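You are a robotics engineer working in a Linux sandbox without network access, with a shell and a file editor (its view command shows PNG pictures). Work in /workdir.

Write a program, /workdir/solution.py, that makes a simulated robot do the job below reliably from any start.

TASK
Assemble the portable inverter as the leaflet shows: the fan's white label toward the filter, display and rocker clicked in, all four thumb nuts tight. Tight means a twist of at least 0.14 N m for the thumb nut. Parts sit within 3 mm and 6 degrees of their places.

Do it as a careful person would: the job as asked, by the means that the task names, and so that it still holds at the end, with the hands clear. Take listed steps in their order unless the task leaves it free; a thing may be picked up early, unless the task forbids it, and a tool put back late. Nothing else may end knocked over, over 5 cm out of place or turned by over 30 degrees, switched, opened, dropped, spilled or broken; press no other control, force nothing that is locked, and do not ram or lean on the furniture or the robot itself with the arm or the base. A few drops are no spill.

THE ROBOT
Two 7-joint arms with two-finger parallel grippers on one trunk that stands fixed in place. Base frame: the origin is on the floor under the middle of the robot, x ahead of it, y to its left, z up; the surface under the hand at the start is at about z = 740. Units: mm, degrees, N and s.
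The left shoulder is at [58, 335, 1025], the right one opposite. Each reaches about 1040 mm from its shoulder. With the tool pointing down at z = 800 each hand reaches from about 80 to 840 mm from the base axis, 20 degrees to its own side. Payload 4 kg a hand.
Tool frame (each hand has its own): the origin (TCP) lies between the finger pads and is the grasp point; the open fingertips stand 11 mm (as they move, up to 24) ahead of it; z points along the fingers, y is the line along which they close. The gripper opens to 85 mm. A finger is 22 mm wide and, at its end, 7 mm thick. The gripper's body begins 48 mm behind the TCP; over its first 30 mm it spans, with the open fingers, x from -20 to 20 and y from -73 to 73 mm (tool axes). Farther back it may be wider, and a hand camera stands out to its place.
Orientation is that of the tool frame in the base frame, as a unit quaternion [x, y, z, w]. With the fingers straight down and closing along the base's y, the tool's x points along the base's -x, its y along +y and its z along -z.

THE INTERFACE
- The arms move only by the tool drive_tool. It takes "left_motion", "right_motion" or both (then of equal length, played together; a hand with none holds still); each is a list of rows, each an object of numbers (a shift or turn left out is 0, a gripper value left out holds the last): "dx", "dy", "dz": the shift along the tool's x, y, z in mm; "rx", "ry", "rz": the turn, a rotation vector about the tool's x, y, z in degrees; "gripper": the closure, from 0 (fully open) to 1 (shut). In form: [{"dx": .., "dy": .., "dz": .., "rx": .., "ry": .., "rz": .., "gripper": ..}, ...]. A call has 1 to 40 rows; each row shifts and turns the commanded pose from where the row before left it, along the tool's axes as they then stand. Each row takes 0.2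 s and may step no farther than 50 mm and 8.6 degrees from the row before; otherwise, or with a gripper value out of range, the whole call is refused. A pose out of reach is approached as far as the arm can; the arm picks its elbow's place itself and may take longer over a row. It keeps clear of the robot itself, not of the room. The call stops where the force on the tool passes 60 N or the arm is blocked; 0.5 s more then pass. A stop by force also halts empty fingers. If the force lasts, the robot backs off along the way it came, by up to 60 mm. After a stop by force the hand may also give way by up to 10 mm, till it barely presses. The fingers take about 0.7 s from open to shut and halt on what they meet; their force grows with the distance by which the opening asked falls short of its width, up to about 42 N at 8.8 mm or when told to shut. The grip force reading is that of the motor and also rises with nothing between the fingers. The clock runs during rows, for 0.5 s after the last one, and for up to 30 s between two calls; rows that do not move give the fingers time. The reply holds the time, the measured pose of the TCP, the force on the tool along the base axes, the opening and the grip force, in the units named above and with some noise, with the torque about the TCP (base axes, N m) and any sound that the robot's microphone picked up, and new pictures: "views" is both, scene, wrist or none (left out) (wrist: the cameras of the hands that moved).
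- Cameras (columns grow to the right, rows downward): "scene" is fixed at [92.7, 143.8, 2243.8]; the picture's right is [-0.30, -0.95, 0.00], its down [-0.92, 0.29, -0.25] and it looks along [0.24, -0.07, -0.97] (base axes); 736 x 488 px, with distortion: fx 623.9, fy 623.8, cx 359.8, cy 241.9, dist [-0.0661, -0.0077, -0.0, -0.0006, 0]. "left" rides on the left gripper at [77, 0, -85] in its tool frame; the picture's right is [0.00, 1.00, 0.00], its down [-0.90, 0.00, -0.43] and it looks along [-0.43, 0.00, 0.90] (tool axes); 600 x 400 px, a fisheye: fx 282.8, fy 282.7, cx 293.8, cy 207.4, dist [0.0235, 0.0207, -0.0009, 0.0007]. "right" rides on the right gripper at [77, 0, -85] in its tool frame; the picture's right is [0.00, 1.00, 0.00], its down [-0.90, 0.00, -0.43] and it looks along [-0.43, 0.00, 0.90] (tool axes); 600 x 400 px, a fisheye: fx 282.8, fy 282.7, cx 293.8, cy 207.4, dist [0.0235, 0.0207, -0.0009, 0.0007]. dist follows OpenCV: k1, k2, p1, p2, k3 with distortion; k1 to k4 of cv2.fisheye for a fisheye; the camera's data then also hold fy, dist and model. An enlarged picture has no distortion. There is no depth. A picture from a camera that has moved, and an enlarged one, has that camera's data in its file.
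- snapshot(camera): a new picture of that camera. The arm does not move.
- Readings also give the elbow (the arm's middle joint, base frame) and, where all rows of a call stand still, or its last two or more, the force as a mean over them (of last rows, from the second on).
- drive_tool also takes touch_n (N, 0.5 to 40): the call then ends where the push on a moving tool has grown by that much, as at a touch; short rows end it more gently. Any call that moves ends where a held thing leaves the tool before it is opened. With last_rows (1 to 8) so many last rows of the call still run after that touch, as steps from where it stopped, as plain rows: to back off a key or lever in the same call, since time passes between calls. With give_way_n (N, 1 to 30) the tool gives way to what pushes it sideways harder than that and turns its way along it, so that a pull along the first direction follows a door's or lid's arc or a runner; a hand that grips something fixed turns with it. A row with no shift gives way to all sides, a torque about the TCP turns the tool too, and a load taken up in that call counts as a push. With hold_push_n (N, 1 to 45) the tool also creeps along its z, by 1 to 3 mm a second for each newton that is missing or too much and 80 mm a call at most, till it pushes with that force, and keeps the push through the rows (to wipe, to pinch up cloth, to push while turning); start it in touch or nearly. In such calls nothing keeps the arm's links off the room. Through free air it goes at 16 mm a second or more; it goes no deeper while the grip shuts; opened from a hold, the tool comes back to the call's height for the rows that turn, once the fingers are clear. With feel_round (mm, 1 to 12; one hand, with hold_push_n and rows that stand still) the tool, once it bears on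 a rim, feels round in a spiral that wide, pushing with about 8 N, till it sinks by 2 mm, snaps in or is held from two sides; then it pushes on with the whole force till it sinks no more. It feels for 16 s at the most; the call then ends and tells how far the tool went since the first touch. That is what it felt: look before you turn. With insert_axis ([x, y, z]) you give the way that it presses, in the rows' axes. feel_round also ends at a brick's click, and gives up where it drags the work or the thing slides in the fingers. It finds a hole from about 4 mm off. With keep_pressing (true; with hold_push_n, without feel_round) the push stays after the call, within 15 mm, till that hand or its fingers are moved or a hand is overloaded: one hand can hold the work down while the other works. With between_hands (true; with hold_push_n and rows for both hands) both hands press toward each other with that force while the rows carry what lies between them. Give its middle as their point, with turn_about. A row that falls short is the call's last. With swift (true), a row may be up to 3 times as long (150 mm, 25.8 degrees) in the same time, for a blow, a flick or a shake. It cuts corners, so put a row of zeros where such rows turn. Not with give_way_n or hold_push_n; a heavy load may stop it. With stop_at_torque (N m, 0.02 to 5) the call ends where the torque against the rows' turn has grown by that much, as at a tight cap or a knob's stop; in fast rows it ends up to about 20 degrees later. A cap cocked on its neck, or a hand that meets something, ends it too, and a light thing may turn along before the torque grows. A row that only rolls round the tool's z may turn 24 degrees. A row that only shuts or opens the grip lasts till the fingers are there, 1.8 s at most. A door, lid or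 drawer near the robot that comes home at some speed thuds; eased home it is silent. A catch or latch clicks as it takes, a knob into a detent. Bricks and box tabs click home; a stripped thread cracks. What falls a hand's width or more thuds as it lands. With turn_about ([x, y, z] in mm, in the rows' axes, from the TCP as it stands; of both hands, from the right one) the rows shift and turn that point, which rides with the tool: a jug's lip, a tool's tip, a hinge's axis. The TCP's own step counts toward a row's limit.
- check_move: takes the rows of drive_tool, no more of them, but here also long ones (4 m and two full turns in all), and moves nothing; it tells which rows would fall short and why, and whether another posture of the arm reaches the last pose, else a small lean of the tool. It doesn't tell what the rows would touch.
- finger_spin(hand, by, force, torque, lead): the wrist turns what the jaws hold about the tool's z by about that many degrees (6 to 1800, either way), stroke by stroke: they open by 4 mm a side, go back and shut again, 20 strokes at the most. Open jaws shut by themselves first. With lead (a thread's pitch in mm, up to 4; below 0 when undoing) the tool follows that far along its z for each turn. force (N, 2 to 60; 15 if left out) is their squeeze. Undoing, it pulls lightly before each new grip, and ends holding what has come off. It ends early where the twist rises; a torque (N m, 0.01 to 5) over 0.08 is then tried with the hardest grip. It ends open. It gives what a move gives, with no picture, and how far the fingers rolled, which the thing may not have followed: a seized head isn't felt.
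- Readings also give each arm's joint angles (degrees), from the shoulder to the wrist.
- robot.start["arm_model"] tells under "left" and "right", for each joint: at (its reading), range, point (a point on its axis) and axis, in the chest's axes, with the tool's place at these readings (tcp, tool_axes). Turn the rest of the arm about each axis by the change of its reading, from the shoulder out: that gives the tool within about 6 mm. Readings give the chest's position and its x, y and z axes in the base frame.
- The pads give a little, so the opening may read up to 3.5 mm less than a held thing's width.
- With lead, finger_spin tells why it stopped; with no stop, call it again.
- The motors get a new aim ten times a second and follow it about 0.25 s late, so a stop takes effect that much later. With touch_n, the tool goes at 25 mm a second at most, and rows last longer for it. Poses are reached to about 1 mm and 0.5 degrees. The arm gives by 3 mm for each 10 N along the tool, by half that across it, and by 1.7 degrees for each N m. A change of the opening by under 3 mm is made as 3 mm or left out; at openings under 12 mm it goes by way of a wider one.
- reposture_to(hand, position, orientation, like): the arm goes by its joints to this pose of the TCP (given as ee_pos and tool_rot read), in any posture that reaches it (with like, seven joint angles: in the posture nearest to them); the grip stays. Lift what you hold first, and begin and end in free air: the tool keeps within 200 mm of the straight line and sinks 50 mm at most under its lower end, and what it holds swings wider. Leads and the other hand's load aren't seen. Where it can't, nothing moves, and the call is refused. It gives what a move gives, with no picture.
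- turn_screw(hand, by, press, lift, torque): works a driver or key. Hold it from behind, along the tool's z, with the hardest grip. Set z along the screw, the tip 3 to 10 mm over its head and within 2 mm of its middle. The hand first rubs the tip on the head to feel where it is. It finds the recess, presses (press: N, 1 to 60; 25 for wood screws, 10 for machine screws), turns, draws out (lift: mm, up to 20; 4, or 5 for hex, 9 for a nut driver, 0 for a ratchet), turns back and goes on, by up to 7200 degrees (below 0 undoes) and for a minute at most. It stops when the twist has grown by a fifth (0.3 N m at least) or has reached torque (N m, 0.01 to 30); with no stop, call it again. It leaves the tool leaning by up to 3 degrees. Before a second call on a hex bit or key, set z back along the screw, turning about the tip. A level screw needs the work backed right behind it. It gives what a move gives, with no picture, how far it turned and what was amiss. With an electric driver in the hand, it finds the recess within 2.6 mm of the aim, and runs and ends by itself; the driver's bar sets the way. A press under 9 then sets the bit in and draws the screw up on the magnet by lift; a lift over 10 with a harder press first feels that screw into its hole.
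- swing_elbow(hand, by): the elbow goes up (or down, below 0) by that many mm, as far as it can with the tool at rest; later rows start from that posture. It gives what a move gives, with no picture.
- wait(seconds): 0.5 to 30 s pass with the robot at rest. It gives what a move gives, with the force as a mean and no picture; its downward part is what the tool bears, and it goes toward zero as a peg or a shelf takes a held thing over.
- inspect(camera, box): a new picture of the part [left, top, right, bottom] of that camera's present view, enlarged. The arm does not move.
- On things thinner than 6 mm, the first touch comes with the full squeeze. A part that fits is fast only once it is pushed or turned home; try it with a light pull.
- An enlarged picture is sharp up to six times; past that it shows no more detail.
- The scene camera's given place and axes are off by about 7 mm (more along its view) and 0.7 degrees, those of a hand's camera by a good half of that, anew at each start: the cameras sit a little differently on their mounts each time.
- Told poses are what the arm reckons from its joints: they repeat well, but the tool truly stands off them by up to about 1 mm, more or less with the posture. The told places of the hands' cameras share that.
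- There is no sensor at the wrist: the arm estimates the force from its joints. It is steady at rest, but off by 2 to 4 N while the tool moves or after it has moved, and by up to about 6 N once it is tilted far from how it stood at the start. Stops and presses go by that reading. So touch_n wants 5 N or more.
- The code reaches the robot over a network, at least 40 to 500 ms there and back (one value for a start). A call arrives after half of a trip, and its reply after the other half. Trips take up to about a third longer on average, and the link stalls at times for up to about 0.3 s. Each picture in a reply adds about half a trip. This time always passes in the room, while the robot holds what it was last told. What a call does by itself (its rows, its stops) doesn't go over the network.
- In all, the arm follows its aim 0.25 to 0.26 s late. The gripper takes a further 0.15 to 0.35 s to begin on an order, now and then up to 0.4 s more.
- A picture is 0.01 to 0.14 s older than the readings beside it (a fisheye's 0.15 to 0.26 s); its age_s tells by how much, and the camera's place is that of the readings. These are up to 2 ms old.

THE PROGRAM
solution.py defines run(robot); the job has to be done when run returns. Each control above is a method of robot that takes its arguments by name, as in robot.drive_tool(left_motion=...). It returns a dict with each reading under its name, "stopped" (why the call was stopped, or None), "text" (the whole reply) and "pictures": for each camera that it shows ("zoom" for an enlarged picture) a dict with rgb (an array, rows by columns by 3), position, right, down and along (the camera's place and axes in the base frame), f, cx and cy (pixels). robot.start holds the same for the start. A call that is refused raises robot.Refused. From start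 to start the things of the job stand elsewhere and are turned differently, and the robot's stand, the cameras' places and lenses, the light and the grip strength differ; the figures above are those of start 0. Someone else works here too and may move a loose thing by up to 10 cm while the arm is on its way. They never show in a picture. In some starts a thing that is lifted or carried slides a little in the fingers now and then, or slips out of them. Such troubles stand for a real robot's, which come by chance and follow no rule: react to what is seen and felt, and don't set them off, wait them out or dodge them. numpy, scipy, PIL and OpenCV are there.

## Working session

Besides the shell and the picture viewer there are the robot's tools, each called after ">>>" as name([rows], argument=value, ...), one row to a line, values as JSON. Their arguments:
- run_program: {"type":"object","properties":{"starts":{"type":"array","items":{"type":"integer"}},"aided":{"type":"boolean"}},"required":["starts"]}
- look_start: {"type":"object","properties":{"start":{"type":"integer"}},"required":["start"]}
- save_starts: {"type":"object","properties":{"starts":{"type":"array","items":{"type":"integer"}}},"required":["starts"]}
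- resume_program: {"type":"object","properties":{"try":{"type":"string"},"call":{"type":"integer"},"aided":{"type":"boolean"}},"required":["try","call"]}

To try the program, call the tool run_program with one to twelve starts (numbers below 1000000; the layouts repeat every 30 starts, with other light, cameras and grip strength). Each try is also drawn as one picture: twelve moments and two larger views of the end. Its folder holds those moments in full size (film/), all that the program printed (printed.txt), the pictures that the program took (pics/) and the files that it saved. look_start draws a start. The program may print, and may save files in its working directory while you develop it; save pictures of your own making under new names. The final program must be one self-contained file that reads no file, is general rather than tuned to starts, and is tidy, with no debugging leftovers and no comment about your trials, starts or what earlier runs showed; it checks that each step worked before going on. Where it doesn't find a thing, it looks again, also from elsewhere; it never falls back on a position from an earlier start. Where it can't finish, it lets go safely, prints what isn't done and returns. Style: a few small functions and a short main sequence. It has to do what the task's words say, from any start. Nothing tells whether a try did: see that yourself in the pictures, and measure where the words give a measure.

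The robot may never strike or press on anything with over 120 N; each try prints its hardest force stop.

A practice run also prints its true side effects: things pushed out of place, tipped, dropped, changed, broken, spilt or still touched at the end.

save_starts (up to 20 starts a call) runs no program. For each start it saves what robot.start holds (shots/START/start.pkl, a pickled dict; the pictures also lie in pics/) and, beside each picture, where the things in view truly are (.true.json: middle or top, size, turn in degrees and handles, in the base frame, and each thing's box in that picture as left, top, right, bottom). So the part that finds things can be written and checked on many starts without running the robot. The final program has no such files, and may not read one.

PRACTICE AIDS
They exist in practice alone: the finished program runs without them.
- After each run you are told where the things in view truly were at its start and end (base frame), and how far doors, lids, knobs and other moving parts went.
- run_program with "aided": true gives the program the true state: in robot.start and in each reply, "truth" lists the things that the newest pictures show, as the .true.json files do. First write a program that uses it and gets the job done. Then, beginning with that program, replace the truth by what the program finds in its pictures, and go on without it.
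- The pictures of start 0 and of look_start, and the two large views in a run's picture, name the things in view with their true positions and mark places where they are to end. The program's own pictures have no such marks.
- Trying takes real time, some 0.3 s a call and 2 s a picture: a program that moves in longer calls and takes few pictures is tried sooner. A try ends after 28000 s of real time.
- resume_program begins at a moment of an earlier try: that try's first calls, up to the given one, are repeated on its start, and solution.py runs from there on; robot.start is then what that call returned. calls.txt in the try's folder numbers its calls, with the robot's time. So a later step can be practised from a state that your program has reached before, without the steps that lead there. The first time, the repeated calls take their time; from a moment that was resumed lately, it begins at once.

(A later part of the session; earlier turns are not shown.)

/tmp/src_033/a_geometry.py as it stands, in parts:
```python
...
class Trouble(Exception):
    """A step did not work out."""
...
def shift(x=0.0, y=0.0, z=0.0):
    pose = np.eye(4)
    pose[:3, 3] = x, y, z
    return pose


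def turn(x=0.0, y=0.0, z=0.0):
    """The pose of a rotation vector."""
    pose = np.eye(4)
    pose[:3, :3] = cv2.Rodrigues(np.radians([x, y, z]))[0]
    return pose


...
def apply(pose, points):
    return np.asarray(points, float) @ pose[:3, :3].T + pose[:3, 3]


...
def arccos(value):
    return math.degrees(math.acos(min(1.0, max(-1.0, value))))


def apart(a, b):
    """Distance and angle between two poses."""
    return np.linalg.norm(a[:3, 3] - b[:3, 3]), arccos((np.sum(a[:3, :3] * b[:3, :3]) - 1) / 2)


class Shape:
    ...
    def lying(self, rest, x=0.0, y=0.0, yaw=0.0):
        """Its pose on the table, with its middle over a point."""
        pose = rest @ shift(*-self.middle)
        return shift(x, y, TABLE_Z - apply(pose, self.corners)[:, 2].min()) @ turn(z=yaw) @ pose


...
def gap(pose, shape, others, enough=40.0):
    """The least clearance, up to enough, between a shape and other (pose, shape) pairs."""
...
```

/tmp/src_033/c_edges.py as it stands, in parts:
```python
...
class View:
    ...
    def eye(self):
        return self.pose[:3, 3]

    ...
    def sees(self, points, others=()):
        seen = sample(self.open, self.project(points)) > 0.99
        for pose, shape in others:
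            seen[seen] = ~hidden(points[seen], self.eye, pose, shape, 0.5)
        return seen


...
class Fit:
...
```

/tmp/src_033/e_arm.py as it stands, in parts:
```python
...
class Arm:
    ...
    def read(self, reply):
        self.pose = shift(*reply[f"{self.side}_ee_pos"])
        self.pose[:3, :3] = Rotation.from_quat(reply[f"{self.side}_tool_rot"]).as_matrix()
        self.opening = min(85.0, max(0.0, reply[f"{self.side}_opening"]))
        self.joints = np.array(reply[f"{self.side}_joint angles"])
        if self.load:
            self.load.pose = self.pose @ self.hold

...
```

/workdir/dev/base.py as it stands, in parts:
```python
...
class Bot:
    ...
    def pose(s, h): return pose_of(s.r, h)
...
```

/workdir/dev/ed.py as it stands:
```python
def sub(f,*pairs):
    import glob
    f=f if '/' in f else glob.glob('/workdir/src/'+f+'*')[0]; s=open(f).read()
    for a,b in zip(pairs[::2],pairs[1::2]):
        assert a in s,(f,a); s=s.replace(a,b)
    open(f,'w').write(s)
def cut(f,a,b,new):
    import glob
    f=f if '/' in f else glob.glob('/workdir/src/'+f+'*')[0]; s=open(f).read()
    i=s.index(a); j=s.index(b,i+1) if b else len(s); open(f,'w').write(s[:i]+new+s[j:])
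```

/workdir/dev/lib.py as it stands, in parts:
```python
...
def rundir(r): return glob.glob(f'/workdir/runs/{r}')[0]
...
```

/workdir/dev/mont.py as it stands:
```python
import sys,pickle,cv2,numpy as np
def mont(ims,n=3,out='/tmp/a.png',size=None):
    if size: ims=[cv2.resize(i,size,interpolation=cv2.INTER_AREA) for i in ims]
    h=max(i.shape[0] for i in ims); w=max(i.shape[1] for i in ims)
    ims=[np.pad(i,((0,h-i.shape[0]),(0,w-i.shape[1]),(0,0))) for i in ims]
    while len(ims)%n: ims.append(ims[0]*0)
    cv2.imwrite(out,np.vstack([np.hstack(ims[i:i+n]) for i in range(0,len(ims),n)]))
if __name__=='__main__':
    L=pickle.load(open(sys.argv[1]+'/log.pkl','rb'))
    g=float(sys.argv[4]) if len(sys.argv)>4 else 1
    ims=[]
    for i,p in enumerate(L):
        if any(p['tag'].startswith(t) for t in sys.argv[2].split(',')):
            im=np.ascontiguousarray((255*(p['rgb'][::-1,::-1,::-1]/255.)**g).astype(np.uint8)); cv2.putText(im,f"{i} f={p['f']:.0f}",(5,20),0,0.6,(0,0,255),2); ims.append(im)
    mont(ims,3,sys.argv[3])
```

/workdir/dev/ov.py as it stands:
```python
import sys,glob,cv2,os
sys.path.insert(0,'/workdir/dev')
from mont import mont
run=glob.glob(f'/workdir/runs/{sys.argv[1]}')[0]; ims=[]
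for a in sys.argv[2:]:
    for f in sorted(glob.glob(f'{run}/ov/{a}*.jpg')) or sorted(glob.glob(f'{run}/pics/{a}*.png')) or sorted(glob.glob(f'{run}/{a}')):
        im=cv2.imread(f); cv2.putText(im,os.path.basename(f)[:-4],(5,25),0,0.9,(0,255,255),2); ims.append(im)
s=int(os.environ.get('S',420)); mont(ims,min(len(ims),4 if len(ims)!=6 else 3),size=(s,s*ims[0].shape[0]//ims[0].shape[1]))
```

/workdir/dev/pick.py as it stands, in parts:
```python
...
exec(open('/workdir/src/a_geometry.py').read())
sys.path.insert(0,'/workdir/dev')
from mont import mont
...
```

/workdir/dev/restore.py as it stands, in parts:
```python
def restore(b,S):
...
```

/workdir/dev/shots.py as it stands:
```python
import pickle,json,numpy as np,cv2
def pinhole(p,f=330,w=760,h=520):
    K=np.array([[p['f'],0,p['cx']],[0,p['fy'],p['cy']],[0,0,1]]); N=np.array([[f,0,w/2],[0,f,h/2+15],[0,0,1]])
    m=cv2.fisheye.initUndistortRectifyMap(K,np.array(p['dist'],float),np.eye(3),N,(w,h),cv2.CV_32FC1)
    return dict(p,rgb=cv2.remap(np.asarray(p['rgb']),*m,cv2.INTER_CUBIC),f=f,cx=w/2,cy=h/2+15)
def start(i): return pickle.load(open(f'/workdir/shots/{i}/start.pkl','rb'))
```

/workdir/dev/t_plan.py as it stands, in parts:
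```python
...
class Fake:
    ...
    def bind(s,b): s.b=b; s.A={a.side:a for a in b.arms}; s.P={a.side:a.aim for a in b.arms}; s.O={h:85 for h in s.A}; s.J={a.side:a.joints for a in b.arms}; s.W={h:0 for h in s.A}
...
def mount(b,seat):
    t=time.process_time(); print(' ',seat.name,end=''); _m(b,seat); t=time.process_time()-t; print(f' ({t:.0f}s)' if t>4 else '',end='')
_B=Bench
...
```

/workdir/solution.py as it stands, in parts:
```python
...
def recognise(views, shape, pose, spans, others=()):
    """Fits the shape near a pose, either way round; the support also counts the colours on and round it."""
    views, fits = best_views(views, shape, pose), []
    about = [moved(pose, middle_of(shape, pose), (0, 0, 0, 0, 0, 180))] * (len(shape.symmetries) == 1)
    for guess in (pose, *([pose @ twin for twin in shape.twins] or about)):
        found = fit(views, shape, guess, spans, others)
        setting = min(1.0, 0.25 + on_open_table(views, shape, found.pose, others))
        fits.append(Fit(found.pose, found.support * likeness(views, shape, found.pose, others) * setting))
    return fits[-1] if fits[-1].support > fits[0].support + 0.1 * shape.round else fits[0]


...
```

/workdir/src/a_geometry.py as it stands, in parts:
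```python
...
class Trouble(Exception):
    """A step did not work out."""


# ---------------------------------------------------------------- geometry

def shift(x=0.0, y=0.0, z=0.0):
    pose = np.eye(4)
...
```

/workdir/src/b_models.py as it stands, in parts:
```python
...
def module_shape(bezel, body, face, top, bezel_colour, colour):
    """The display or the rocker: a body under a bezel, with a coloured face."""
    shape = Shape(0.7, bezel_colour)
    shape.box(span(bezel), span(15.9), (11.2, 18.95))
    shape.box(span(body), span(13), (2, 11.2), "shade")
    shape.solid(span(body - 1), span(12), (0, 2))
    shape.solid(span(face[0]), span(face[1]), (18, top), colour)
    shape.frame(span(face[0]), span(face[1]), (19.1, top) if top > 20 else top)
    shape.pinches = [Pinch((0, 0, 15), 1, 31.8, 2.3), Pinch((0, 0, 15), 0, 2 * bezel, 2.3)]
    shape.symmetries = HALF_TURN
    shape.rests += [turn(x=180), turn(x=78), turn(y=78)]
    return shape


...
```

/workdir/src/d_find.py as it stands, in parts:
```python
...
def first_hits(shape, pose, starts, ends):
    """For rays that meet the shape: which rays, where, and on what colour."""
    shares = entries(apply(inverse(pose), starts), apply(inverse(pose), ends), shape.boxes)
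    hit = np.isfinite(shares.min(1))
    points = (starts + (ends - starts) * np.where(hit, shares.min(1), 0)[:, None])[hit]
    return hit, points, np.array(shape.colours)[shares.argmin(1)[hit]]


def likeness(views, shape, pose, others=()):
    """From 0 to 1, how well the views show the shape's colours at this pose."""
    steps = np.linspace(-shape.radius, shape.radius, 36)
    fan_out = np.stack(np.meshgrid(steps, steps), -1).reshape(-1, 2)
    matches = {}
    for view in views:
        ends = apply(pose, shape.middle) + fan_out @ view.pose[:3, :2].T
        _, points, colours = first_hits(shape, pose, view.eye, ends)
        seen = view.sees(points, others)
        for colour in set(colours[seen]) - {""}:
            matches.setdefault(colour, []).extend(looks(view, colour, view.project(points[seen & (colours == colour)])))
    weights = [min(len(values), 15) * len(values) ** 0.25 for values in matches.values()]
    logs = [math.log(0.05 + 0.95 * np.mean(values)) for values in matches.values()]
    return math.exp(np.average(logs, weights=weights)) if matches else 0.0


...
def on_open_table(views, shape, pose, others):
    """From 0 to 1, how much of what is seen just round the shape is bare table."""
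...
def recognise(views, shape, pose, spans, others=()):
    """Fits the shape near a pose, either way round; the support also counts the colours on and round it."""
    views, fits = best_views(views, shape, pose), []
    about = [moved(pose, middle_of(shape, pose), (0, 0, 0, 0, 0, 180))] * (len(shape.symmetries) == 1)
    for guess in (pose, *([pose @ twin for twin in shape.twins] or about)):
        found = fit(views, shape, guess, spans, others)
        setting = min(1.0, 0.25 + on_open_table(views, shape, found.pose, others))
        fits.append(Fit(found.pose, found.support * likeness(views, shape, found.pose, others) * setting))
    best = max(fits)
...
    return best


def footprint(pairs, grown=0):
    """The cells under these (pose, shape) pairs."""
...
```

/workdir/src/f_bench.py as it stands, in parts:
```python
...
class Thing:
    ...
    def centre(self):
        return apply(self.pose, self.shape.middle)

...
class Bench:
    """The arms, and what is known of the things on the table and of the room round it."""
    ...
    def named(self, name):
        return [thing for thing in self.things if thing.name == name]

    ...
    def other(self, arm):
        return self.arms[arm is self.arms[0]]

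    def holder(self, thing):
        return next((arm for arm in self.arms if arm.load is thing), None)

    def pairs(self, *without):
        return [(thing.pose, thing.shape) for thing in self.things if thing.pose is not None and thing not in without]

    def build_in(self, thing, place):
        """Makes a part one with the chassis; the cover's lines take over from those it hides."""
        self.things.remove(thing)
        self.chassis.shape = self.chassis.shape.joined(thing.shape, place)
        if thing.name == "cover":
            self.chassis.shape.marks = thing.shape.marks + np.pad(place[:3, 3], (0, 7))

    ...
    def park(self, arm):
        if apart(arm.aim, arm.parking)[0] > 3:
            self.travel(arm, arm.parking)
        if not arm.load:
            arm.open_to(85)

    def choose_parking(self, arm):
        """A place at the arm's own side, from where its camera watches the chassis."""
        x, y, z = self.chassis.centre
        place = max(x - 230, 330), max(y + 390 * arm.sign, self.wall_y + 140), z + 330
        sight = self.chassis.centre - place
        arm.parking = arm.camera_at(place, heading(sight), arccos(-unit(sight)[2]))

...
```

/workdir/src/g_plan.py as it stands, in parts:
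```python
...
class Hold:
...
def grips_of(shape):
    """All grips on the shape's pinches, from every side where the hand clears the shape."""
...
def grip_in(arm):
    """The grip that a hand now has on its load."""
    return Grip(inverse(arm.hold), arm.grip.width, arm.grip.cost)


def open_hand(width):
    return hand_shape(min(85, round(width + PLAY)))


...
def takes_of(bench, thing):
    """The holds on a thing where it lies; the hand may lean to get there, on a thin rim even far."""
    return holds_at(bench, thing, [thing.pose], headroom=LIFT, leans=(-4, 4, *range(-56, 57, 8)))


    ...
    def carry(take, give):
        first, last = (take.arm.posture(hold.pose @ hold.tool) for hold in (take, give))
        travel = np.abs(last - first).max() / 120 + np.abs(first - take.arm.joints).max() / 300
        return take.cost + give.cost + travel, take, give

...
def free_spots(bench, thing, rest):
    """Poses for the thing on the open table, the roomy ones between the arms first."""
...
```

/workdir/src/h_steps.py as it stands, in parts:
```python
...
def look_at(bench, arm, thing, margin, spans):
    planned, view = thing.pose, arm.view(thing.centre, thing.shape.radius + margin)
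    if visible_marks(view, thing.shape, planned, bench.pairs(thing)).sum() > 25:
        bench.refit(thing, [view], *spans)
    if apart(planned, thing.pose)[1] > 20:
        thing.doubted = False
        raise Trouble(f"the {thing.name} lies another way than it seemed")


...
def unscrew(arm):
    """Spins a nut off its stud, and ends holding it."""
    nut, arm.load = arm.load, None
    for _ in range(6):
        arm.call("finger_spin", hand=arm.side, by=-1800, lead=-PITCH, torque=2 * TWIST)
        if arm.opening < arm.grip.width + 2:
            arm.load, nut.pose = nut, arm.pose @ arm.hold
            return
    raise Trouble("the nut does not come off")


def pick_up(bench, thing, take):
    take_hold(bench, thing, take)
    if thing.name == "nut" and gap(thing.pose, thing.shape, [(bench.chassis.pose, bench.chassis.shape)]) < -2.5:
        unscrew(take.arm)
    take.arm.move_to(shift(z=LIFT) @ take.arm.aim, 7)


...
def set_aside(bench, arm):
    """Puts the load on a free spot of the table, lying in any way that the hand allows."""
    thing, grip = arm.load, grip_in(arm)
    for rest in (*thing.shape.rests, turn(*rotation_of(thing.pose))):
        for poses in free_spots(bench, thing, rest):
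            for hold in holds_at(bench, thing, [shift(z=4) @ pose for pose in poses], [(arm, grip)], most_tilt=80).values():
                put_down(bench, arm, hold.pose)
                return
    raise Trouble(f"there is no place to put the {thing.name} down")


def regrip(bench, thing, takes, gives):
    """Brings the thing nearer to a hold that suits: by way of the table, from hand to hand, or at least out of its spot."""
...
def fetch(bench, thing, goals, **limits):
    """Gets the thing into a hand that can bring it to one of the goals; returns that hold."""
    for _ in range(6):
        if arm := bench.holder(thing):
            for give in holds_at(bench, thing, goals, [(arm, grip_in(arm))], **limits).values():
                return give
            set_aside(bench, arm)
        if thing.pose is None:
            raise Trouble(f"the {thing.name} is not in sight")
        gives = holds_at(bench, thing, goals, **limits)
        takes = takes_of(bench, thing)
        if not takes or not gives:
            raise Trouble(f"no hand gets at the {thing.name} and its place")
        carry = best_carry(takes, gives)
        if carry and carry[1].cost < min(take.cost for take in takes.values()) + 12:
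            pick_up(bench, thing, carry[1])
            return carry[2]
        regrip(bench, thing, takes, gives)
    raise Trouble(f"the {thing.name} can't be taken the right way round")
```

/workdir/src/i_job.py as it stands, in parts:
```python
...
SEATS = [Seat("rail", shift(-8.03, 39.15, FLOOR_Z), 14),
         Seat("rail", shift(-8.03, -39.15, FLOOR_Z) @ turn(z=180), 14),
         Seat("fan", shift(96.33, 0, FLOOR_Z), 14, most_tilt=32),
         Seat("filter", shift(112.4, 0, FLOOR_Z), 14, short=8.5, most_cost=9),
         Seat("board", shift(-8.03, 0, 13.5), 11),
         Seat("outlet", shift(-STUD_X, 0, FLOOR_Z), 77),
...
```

```bash
cd /workdir && export OMP_NUM_THREADS=1 OPENBLAS_NUM_THREADS=1 && python - <<'E'
import sys; sys.path.insert(0,'/workdir/dev')
from ed import *
sub('d','''    return fits[-1] if fits[-1].support > fits[0].support + 0.1 * shape.round else fits[0]
''','''    best = max(fits)
    if shape.round and best.pose[2, 2] * pose[2, 2] < -0.5:  # only a sharp look tells which way up it stands
        return Fit(best.pose @ shape.twins[0], best.support)
    return best
''')
E
cat dev/restore.py; f=runs/034_start270/log.txt; ls runs/034_start270/fetch_* | tr '\n' ' '; n=$(grep -n '^DROP display 105' $f | head -1 | cut -d: -f1); sed -n "${n},\$p" $f | grep -E '^(HUNTED|TAKE|  FIT refit disp|Trouble|  #.*(STOP|touch))' | cut -c1-170 | head -40
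```

```text
def restore(b,S):
    keep=[]
    for name,pose in S['things']:
        t=next(t for t in b.things if t.name==name and t not in keep); t.pose=pose; keep.append(t)
    gone=[t for t in b.things if t not in keep]
    for seat in SEATS[:len(gone)]:
        t=next(t for t in gone if t.name==seat.name and t in b.things); b.build_in(t,seat.pose)
    b.open_table=S['bare'].copy(); b.map_room(type('S',(),dict(bare=np.zeros(GRID.shape[:2]))))
    for a,d in zip(b.arms,S['arms']): a.__dict__.update(d); a.pose=a.aim
    b.first_place=b.chassis.pose
    return len(gone)
runs/034_start270/fetch_1062.pkl runs/034_start270/fetch_1135.pkl runs/034_start270/fetch_1181.pkl runs/034_start270/fetch_1227.pkl runs/034_start270/fetch_1269.pkl runs/034_start270/fetch_1333.pkl runs/034_start270/fetch_1401.pkl runs/034_start270/fetch_141.pkl runs/034_start270/fetch_208.pkl runs/034_start270/fetch_344.pkl runs/034_start270/fetch_41.pkl runs/034_start270/fetch_470.pkl runs/034_start270/fetch_600.pkl runs/034_start270/fetch_716.pkl runs/034_start270/fetch_788.pkl runs/034_start270/fetch_815.pkl runs/034_start270/fetch_840.pkl runs/034_start270/fetch_867.pkl runs/034_start270/fetch_872.pkl runs/034_start270/fetch_91.pkl runs/034_start270/fetch_920.pkl runs/034_start270/fetch_993.pkl HUNTED display (array([436., -71., 750.]), array([ 0.,  0., -1.]))
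TAKE display right w=31.8 tilt=30 cost=10.2 lean=0 grip=[   5.45    0.     -8.44   46.59   -0.   -173.87]
  FIT refit display v[212] s=0.73 c=1.00 n=[126] d=[ 0.14 -0.04 -0.   -0.    0.   -0.15]
  FIT refit display v[216] s=0.76 c=0.99 n=[126] d=[-0.37 -0.01 -0.   -0.   -0.    0.02]
  #218 t=454.5 drive_ r 7 {'touch_n': 8.0} p=[439.7, -74.5, 767.3] F=[0.5, -1.5, 1.2] op=40.7/0.0   
  FIT refit display v[225] s=0.74 c=1.00 n=[129] d=[ 0.07 -0.42  0.39  0.04 -0.41  0.16]
  #227 t=480.0 drive_ r 9 {'touch_n': 8.0} p=[353.6, -67.1, 767.3] F=[-0.2, 0.8, 3.1] op=31.9/33.4   
TAKE display right w=45.7 tilt=0 cost=0.3 lean=0 grip=[ 0.    0.   -4.35  0.   -0.   90.  ]
  FIT refit display v[233] s=0.64 c=0.95 n=[175] d=[ 0.55 -0.33 -0.   -0.   -0.    0.02]
  FIT refit display v[237] s=0.71 c=0.98 n=[156] d=[-0.3   0.38 -0.    0.    0.   -0.04]
  #239 t=501.1 drive_ r 7 {'touch_n': 8.0} p=[355.5, -71.6, 763.8] F=[0.2, -0.5, 1.4] op=54.8/0.0   
  FIT refit display v[245] s=0.64 c=0.97 n=[111] d=[-0.08 -0.26  0.07  1.03  0.46  0.23]
  #247 t=518.4 drive_ r 9 {'touch_n': 8.0} p=[355.8, -71.7, 764.2] F=[-0.3, -0.7, 3.8] op=46.0/33.5   
TAKE display right w=31.8 tilt=0 cost=0.3 lean=0 grip=[ 0.    0.   -6.07  0.    0.   -0.  ]
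  FIT refit display v[253] s=0.63 c=0.96 n=[156] d=[-0.55 -0.3  -0.    0.    0.   -0.5 ]
  FIT refit display v[257] s=0.70 c=0.97 n=[158] d=[ 0.28 -0.01 -0.    0.   -0.    0.08]
  #259 t=537.2 drive_ r 7 {'touch_n': 8.0} p=[355.6, -72.2, 764.7] F=[-0.2, 0.1, 1.3] op=40.7/0.0   
  FIT refit display v[264] s=0.72 c=0.99 n=[135] d=[ 0.27 -0.08 -0.   -0.06 -0.74 -0.03]
  #266 t=547.4 drive_ r 9 {'touch_n': 8.0} p=[355.4, -72.8, 765.0] F=[-0.7, -0.4, 4.6] op=31.9/33.3   
TAKE display right w=31.8 tilt=0 cost=0.3 lean=0 grip=[ 0.    0.   -6.07  0.    0.   -0.  ]
  FIT refit display v[271] s=0.61 c=0.96 n=[150] d=[-0.77  0.13 -0.    0.    0.   -0.24]
  FIT refit display v[274] s=0.71 c=0.96 n=[158] d=[ 0.97  0.25 -0.   -0.   -0.    0.03]
  #276 t=559.9 drive_ r 7 {'touch_n': 8.0} p=[356.3, -73.2, 764.4] F=[0.1, 0.0, 1.2] op=40.7/0.1   
  FIT refit display v[281] s=0.72 c=0.99 n=[134] d=[-1.11  0.19  0.08  0.14 -0.83  0.  ]
  #283 t=570.4 drive_ r 9 {'touch_n': 8.0} p=[358.1, -72.0, 765.7] F=[1.4, 0.9, 3.2] op=31.9/33.2   
TAKE display right w=31.8 tilt=0 cost=0.3 lean=0 grip=[ 0.    0.   -6.07  0.    0.   -0.  ]
  FIT refit display v[289] s=0.56 c=0.96 n=[146] d=[ 0.53  0.64 -0.    0.   -0.    0.42]
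  FIT refit display v[292] s=0.67 c=0.96 n=[158] d=[ 0.55  0.2  -0.   -0.    0.   -0.03]
  #294 t=584.0 drive_ r 7 {'touch_n': 8.0} p=[357.1, -73.3, 764.7] F=[-0.3, -0.6, 1.3] op=40.7/0.1   
  FIT refit display v[300] s=0.72 c=0.99 n=[135] d=[-0.13  0.02  0.31  0.22 -0.57 -0.12]
  #302 t=595.0 drive_ r 9 {'touch_n': 8.0} p=[356.2, -71.5, 765.8] F=[-0.3, -1.1, 1.3] op=31.9/33.6   
TAKE display right w=31.8 tilt=0 cost=0.3 lean=0 grip=[ 0.    0.   -6.07  0.    0.   -0.  ]
  FIT refit display v[307] s=0.60 c=0.95 n=[148] d=[-0.2  -0.48 -0.    0.   -0.    0.08]
  FIT refit display v[310] s=0.13 c=0.14 n=[158] d=[ 3.83  2.06 -0.    0.    0.   -0.81]
Trouble: the display is not where it should be
HUNTED display (array([408., -87., 750.]), array([ 0.,  0., -1.]))
TAKE display right w=45.7 tilt=0 cost=0.0 lean=0 grip=[ -0.    -0.    -4.35  -0.    -0.   -90.  ]
  FIT refit display v[348] s=0.52 c=0.95 n=[174] d=[-0.2   0.22 -0.    0.    0.   -0.56]
  FIT refit display v[352] s=0.66 c=0.96 n=[156] d=[ 0.05 -0.65 -0.   -0.    0.   -0.21]
  #354 t=691.5 drive_ r 7 {'touch_n': 8.0} p=[407.3, -87.9, 762.7] F=[0.5, -0.3, 0.3] op=54.8/0.0   
```

```bash
cd /workdir && export OMP_NUM_THREADS=1 OPENBLAS_NUM_THREADS=1 && cat > /tmp/d1.py <<'E'
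exec(open('/workdir/dev/lib.py').read())
def bench_at(r,n):
    b=Bench(FakeRobot); restore(b,pickle.load(open(f'{rundir(r)}/fetch_{n}.pkl','rb'))); return b
if __name__=='__main__':
  b=bench_at('034_start270',470)
  table=[(np.eye(4),b.table)]
  for name in ('display','rocker'):
    s=b.named(name)[0].shape
    print(name,len(grips_of(s)))
    down=s.lying(turn(x=180),450,-100)
    for g in grips_of(s):
        T=down@g.pose; tilt=arccos(-T[2,2])
        if tilt<=62 and tilt>20 and g.pose[:3,1].sum()>0:
            out=[]
            for rest in s.rests[2:]+[turn(x=90),turn(y=90),turn(x=100)]:
                P=shift(z=9)@s.lying(rest,450,-100); U=P@g.pose
                out.append('t%.0f g%.1f'%(arccos(-U[2,2]),gap(U,open_hand(g.width),table)) if arccos(-U[2,2])<70 else '-')
            if any(o!='-' for o in out): print('  w',g.width,'cost',g.cost,'tilt %.0f gap %.1f'%(tilt,gap(T,open_hand(g.width),table)),out)
  t=b.named('display')[0]; print(t.centre, [(a.side,g.width,g.cost,h.lean,round(arccos(-(h.pose@h.tool)[2,2]))) for (a,g),h in takes_of(b,t).items()])
  for rest in t.shape.rests[2:]:
    for poses in free_spots(b,t,rest): print(len(poses), poses and apply(poses[0],t.shape.middle).round(), [round(abs(p[0,2]),2) for p in poses])
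E
python /tmp/d1.py
```

```text
display 176
  w 31.8 cost 7.0 tilt 30 gap 2.8 ['-', '-', '-', 't60 g-19.5', '-']
  w 31.8 cost 7.0 tilt 45 gap 2.6 ['-', 't57 g-11.4', '-', 't45 g18.5', '-']
  w 31.8 cost 7.0 tilt 45 gap -7.3 ['-', 't57 g0.4', '-', 't45 g28.4', '-']
  w 31.8 cost 7.0 tilt 60 gap -11.0 ['-', 't42 g30.0', '-', 't30 g30.4', '-']
  w 45.7 cost 7.0 tilt 45 gap -6.8 ['t57 g-7.4', '-', 't45 g20.2', '-', 't35 g25.0']
  w 45.7 cost 7.0 tilt 60 gap -10.7 ['t42 g23.7', '-', 't30 g24.1', '-', 't20 g25.2']
  w 45.7 cost 7.0 tilt 30 gap 3.4 ['-', '-', 't60 g-27.3', '-', 't50 g-2.5']
  w 45.7 cost 7.0 tilt 45 gap 3.1 ['t57 g-19.1', '-', 't45 g10.3', '-', 't35 g17.0']
rocker 176
  w 31.8 cost 7.0 tilt 30 gap 5.3 ['-', '-', '-', 't60 g-30.1', '-']
  w 31.8 cost 7.0 tilt 45 gap 5.1 ['-', 't57 g-21.7', '-', 't45 g7.9', '-']
  w 31.8 cost 7.0 tilt 45 gap -4.8 ['-', 't57 g-10.0', '-', 't45 g17.8', '-']
  w 31.8 cost 7.0 tilt 60 gap -8.5 ['-', 't42 g19.6', '-', 't30 g19.8', '-']
  w 24.5 cost 7.0 tilt 45 gap -5.0 ['t57 g-6.1', '-', 't45 g21.8', '-', 't35 g24.3']
  w 24.5 cost 7.0 tilt 60 gap -8.7 ['t42 g23.0', '-', 't30 g23.3', '-', 't20 g24.4']
  w 24.5 cost 7.0 tilt 30 gap 5.1 ['-', '-', 't60 g-26.2', '-', 't50 g-1.1']
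  w 24.5 cost 7.0 tilt 45 gap 4.9 ['t57 g-17.9', '-', 't45 g11.9', '-', 't35 g16.3']
[ 460.54 -299.95 1083.41] [('right', 31.8, 7.0, 0, 45), ('right', 31.8, 7.0, 0, 30), ('right', 31.8, 0.0, 0, 16), ('right', 31.8, 7.0, 8, 15), ('right', 31.8, 7.0, 0, 16), ('right', 31.8, 0.0, 4, 1), ('right', 31.8, 0.0, -4, 1), ('right', 31.8, 7.0, 4, 1), ('right', 31.8, 7.0, -4, 1), ('right', 31.8, 7.0, 4, 1), ('right', 31.8, 7.0, -4, 1), ('right', 31.8, 0.0, 0, 16), ('right', 31.8, 7.0, 0, 16), ('right', 31.8, 7.0, -8, 15), ('right', 31.8, 7.0, 0, 30), ('right', 31.8, 7.0, 0, 45), ('right', 31.8, 7.0, 0, 45), ('right', 31.8, 7.0, 0, 60), ('right', 31.8, 7.0, 0, 60), ('right', 31.8, 7.0, 0, 45), ('right', 45.7, 7.0, 4, 40), ('right', 45.7, 7.0, -4, 40), ('right', 45.7, 7.0, 4, 40), ('right', 45.7, 7.0, 0, 25), ('right', 45.7, 0.0, 0, 10), ('right', 45.7, 7.0, 0, 10), ('right', 45.7, 0.0, 0, 10), ('right', 45.7, 7.0, 0, 10), ('right', 45.7, 7.0, 0, 25), ('right', 45.7, 7.0, -4, 40)]
12 [356. -72. 755.] [np.float64(0.0), np.float64(0.49), np.float64(0.85), np.float64(0.98), np.float64(0.85), np.float64(0.49), np.float64(0.0), np.float64(0.49), np.float64(0.85), np.float64(0.98), np.float64(0.85), np.float64(0.49)]
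4 [383.  15. 755.] [np.float64(0.0), np.float64(0.85), np.float64(0.49), np.float64(0.0)]
2 [455.  27. 755.] [np.float64(0.49), np.float64(0.85)]
12 [ 407. -105.  755.] [np.float64(0.0), np.float64(0.49), np.float64(0.85), np.float64(0.98), np.float64(0.85), np.float64(0.49), np.float64(0.0), np.float64(0.49), np.float64(0.85), np.float64(0.98), np.float64(0.85), np.float64(0.49)]
12 [ 443. -153.  755.] [np.float64(0.0), np.float64(0.49), np.float64(0.85), np.float64(0.98), np.float64(0.85), np.float64(0.49), np.float64(0.0), np.float64(0.49), np.float64(0.85), np.float64(0.98), np.float64(0.85), np.float64(0.49)]
2 [461.  87. 755.] [np.float64(0.98), np.float64(0.98)]
2 [374.  75. 755.] [np.float64(0.98), np.float64(0.98)]
0 [] []
12 [356. -72. 762.] [np.float64(0.98), np.float64(0.85), np.float64(0.49), np.float64(0.0), np.float64(0.49), np.float64(0.85), np.float64(0.98), np.float64(0.85), np.float64(0.49), np.float64(0.0), np.float64(0.49), np.float64(0.85)]
12 [383.  15. 762.] [np.float64(0.98), np.float64(0.85), np.float64(0.49), np.float64(0.0), np.float64(0.49), np.float64(0.85), np.float64(0.98), np.float64(0.85), np.float64(0.49), np.float64(0.0), np.float64(0.49), np.float64(0.85)]
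5 [455.  27. 762.] [np.float64(0.98), np.float64(0.49), np.float64(0.85), np.float64(0.0), np.float64(0.85)]
12 [ 407. -105.  762.] [np.float64(0.98), np.float64(0.85), np.float64(0.49), np.float64(0.0), np.float64(0.49), np.float64(0.85), np.float64(0.98), np.float64(0.85), np.float64(0.49), np.float64(0.0), np.float64(0.49), np.float64(0.85)]
12 [ 443. -153.  762.] [np.float64(0.98), np.float64(0.85), np.float64(0.49), np.float64(0.0), np.float64(0.49), np.float64(0.85), np.float64(0.98), np.float64(0.85), np.float64(0.49), np.float64(0.0), np.float64(0.49), np.float64(0.85)]
4 [461.  87. 762.] [np.float64(0.98), np.float64(0.0), np.float64(0.98), np.float64(0.0)]
2 [374.  75. 762.] [np.float64(0.98), np.float64(0.0)]
0 [] []
```

```bash
cd /workdir && export OMP_NUM_THREADS=1 OPENBLAS_NUM_THREADS=1 && python - <<'E'
import sys; sys.path.insert(0,'/workdir/dev')
from ed import *
sub('a','''    """A step did not work out."""
''','''    """A step did not work out."""


class Misjudged(Trouble):
    """A close look shows that a thing lies another way than it seemed."""
''')
sub('b','''    shape.rests += [turn(x=180), turn(x=78), turn(y=78)]
''','''    shape.rests += [turn(x=180), turn(x=90), turn(y=90)]
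    shape.rocks = True
''')
sub('h','''    if apart(planned, thing.pose)[1] > 20:
        thing.doubted = False
        raise Trouble(''','''    if apart(planned, thing.pose)[1] > 10:
        thing.doubted = False
        raise Misjudged(''',
'''    for _ in range(6):
        if arm := bench.holder(thing):''','''    for _ in range(9):
        if arm := bench.holder(thing):''',
'''        if carry and carry[1].cost < min(take.cost for take in takes.values()) + 12:
            pick_up(bench, thing, carry[1])
            return carry[2]
        regrip(bench, thing, takes, gives)
''','''        with contextlib.suppress(Misjudged):
            if carry and carry[1].cost < min(take.cost for take in takes.values()) + 12:
                pick_up(bench, thing, carry[1])
                return carry[2]
            regrip(bench, thing, takes, gives)
''',
'''    thing, grip = arm.load, grip_in(arm)
''','''    thing, grip = arm.load, grip_in(arm)
    bench.park(bench.other(arm))
''')
E
f=runs/034_start279/log.txt; n=$(grep -n '^DROP rocker' $f | head -1 | cut -d: -f1); sed -n "${n},\$p" $f | grep -vE '^  #' | grep -vE 'check .* 0\.[0-2][0-9]$' | cut -c1-170 | head -42; ls runs/034_start279/ov | grep hunt | head -12 | tr '\n' ' '
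```

```text
DROP rocker 68 [517.59  -9.07 808.39]
   check chassis [624.  49. 786.] 0.66
   check cover [725. 383. 794.] 0.69
   check board [504. 354. 764.] 0.58
   check stand [ 697. -211.  758.] 0.64
   check filter [ 695. -212.  777.] 0.73
   check outlet [ 700. -162.  785.] 0.59
   check louvre [ 527. -327.  750.] 0.71
   check rail [472. 145. 749.] 0.72
   check rail [458. -75. 749.] 0.73
   check fan [ 517. -156.  770.] 0.60
   check display [ 579. -227.  750.] 0.62
   check nut [ 553. -447.  746.] 0.69
   check nut [ 429. -306.  746.] 0.82
   check nut [ 720. -365.  746.] 0.67
   check nut [517.  48. 746.] 0.73
HUNT rocker 107
   check rocker [880. 394. 751.] 0.57
CLOSE left [880.1  394.42 750.85] 107
   check rocker [860. 474. 751.] 0.90
HUNTED rocker (array([860., 474., 751.]), array([0., 0., 1.]))
SURVEY 114 wall -525.0 [('chassis', [624, 49, 786]), ('cover', [725, 383, 794]), ('board', [504, 354, 764]), ('stand', [697, -211, 758]), ('filter', [695, -212, 777]), ('
Trouble: no hand gets at the rocker and its place
WHERE persist > recover > fetch
   check chassis [624.  49. 786.] 0.68
   check cover [725. 383. 794.] 0.66
   check board [504. 354. 764.] 0.52
   check stand [ 697. -211.  758.] 0.65
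   check filter [ 695. -212.  777.] 0.69
   check outlet [ 699. -162.  785.] 0.60
   check louvre [ 527. -327.  751.] 0.72
   check rail [472. 145. 749.] 0.75
   check rail [458. -74. 749.] 0.75
   check fan [ 516. -156.  770.] 0.56
   check display [ 578. -227.  750.] 0.60
   check nut [ 553. -447.  746.] 0.76
   check nut [ 429. -305.  746.] 0.77
   check nut [ 720. -365.  746.] 0.79
   check nut [517.  48. 746.] 0.69
HUNT rocker 138
   check rocker [555. -20. 751.] 0.40
CLOSE right [555.21 -19.6  750.85] 138
110_hunt.jpg 113_hunt.jpg 141_hunt.jpg 144_hunt.jpg 255_hunt.jpg 258_hunt.jpg 300_hunt.jpg 303_hunt.jpg 370_hunt.jpg 373_hunt.jpg 510_hunt.jpg 513_hunt.jpg 
```

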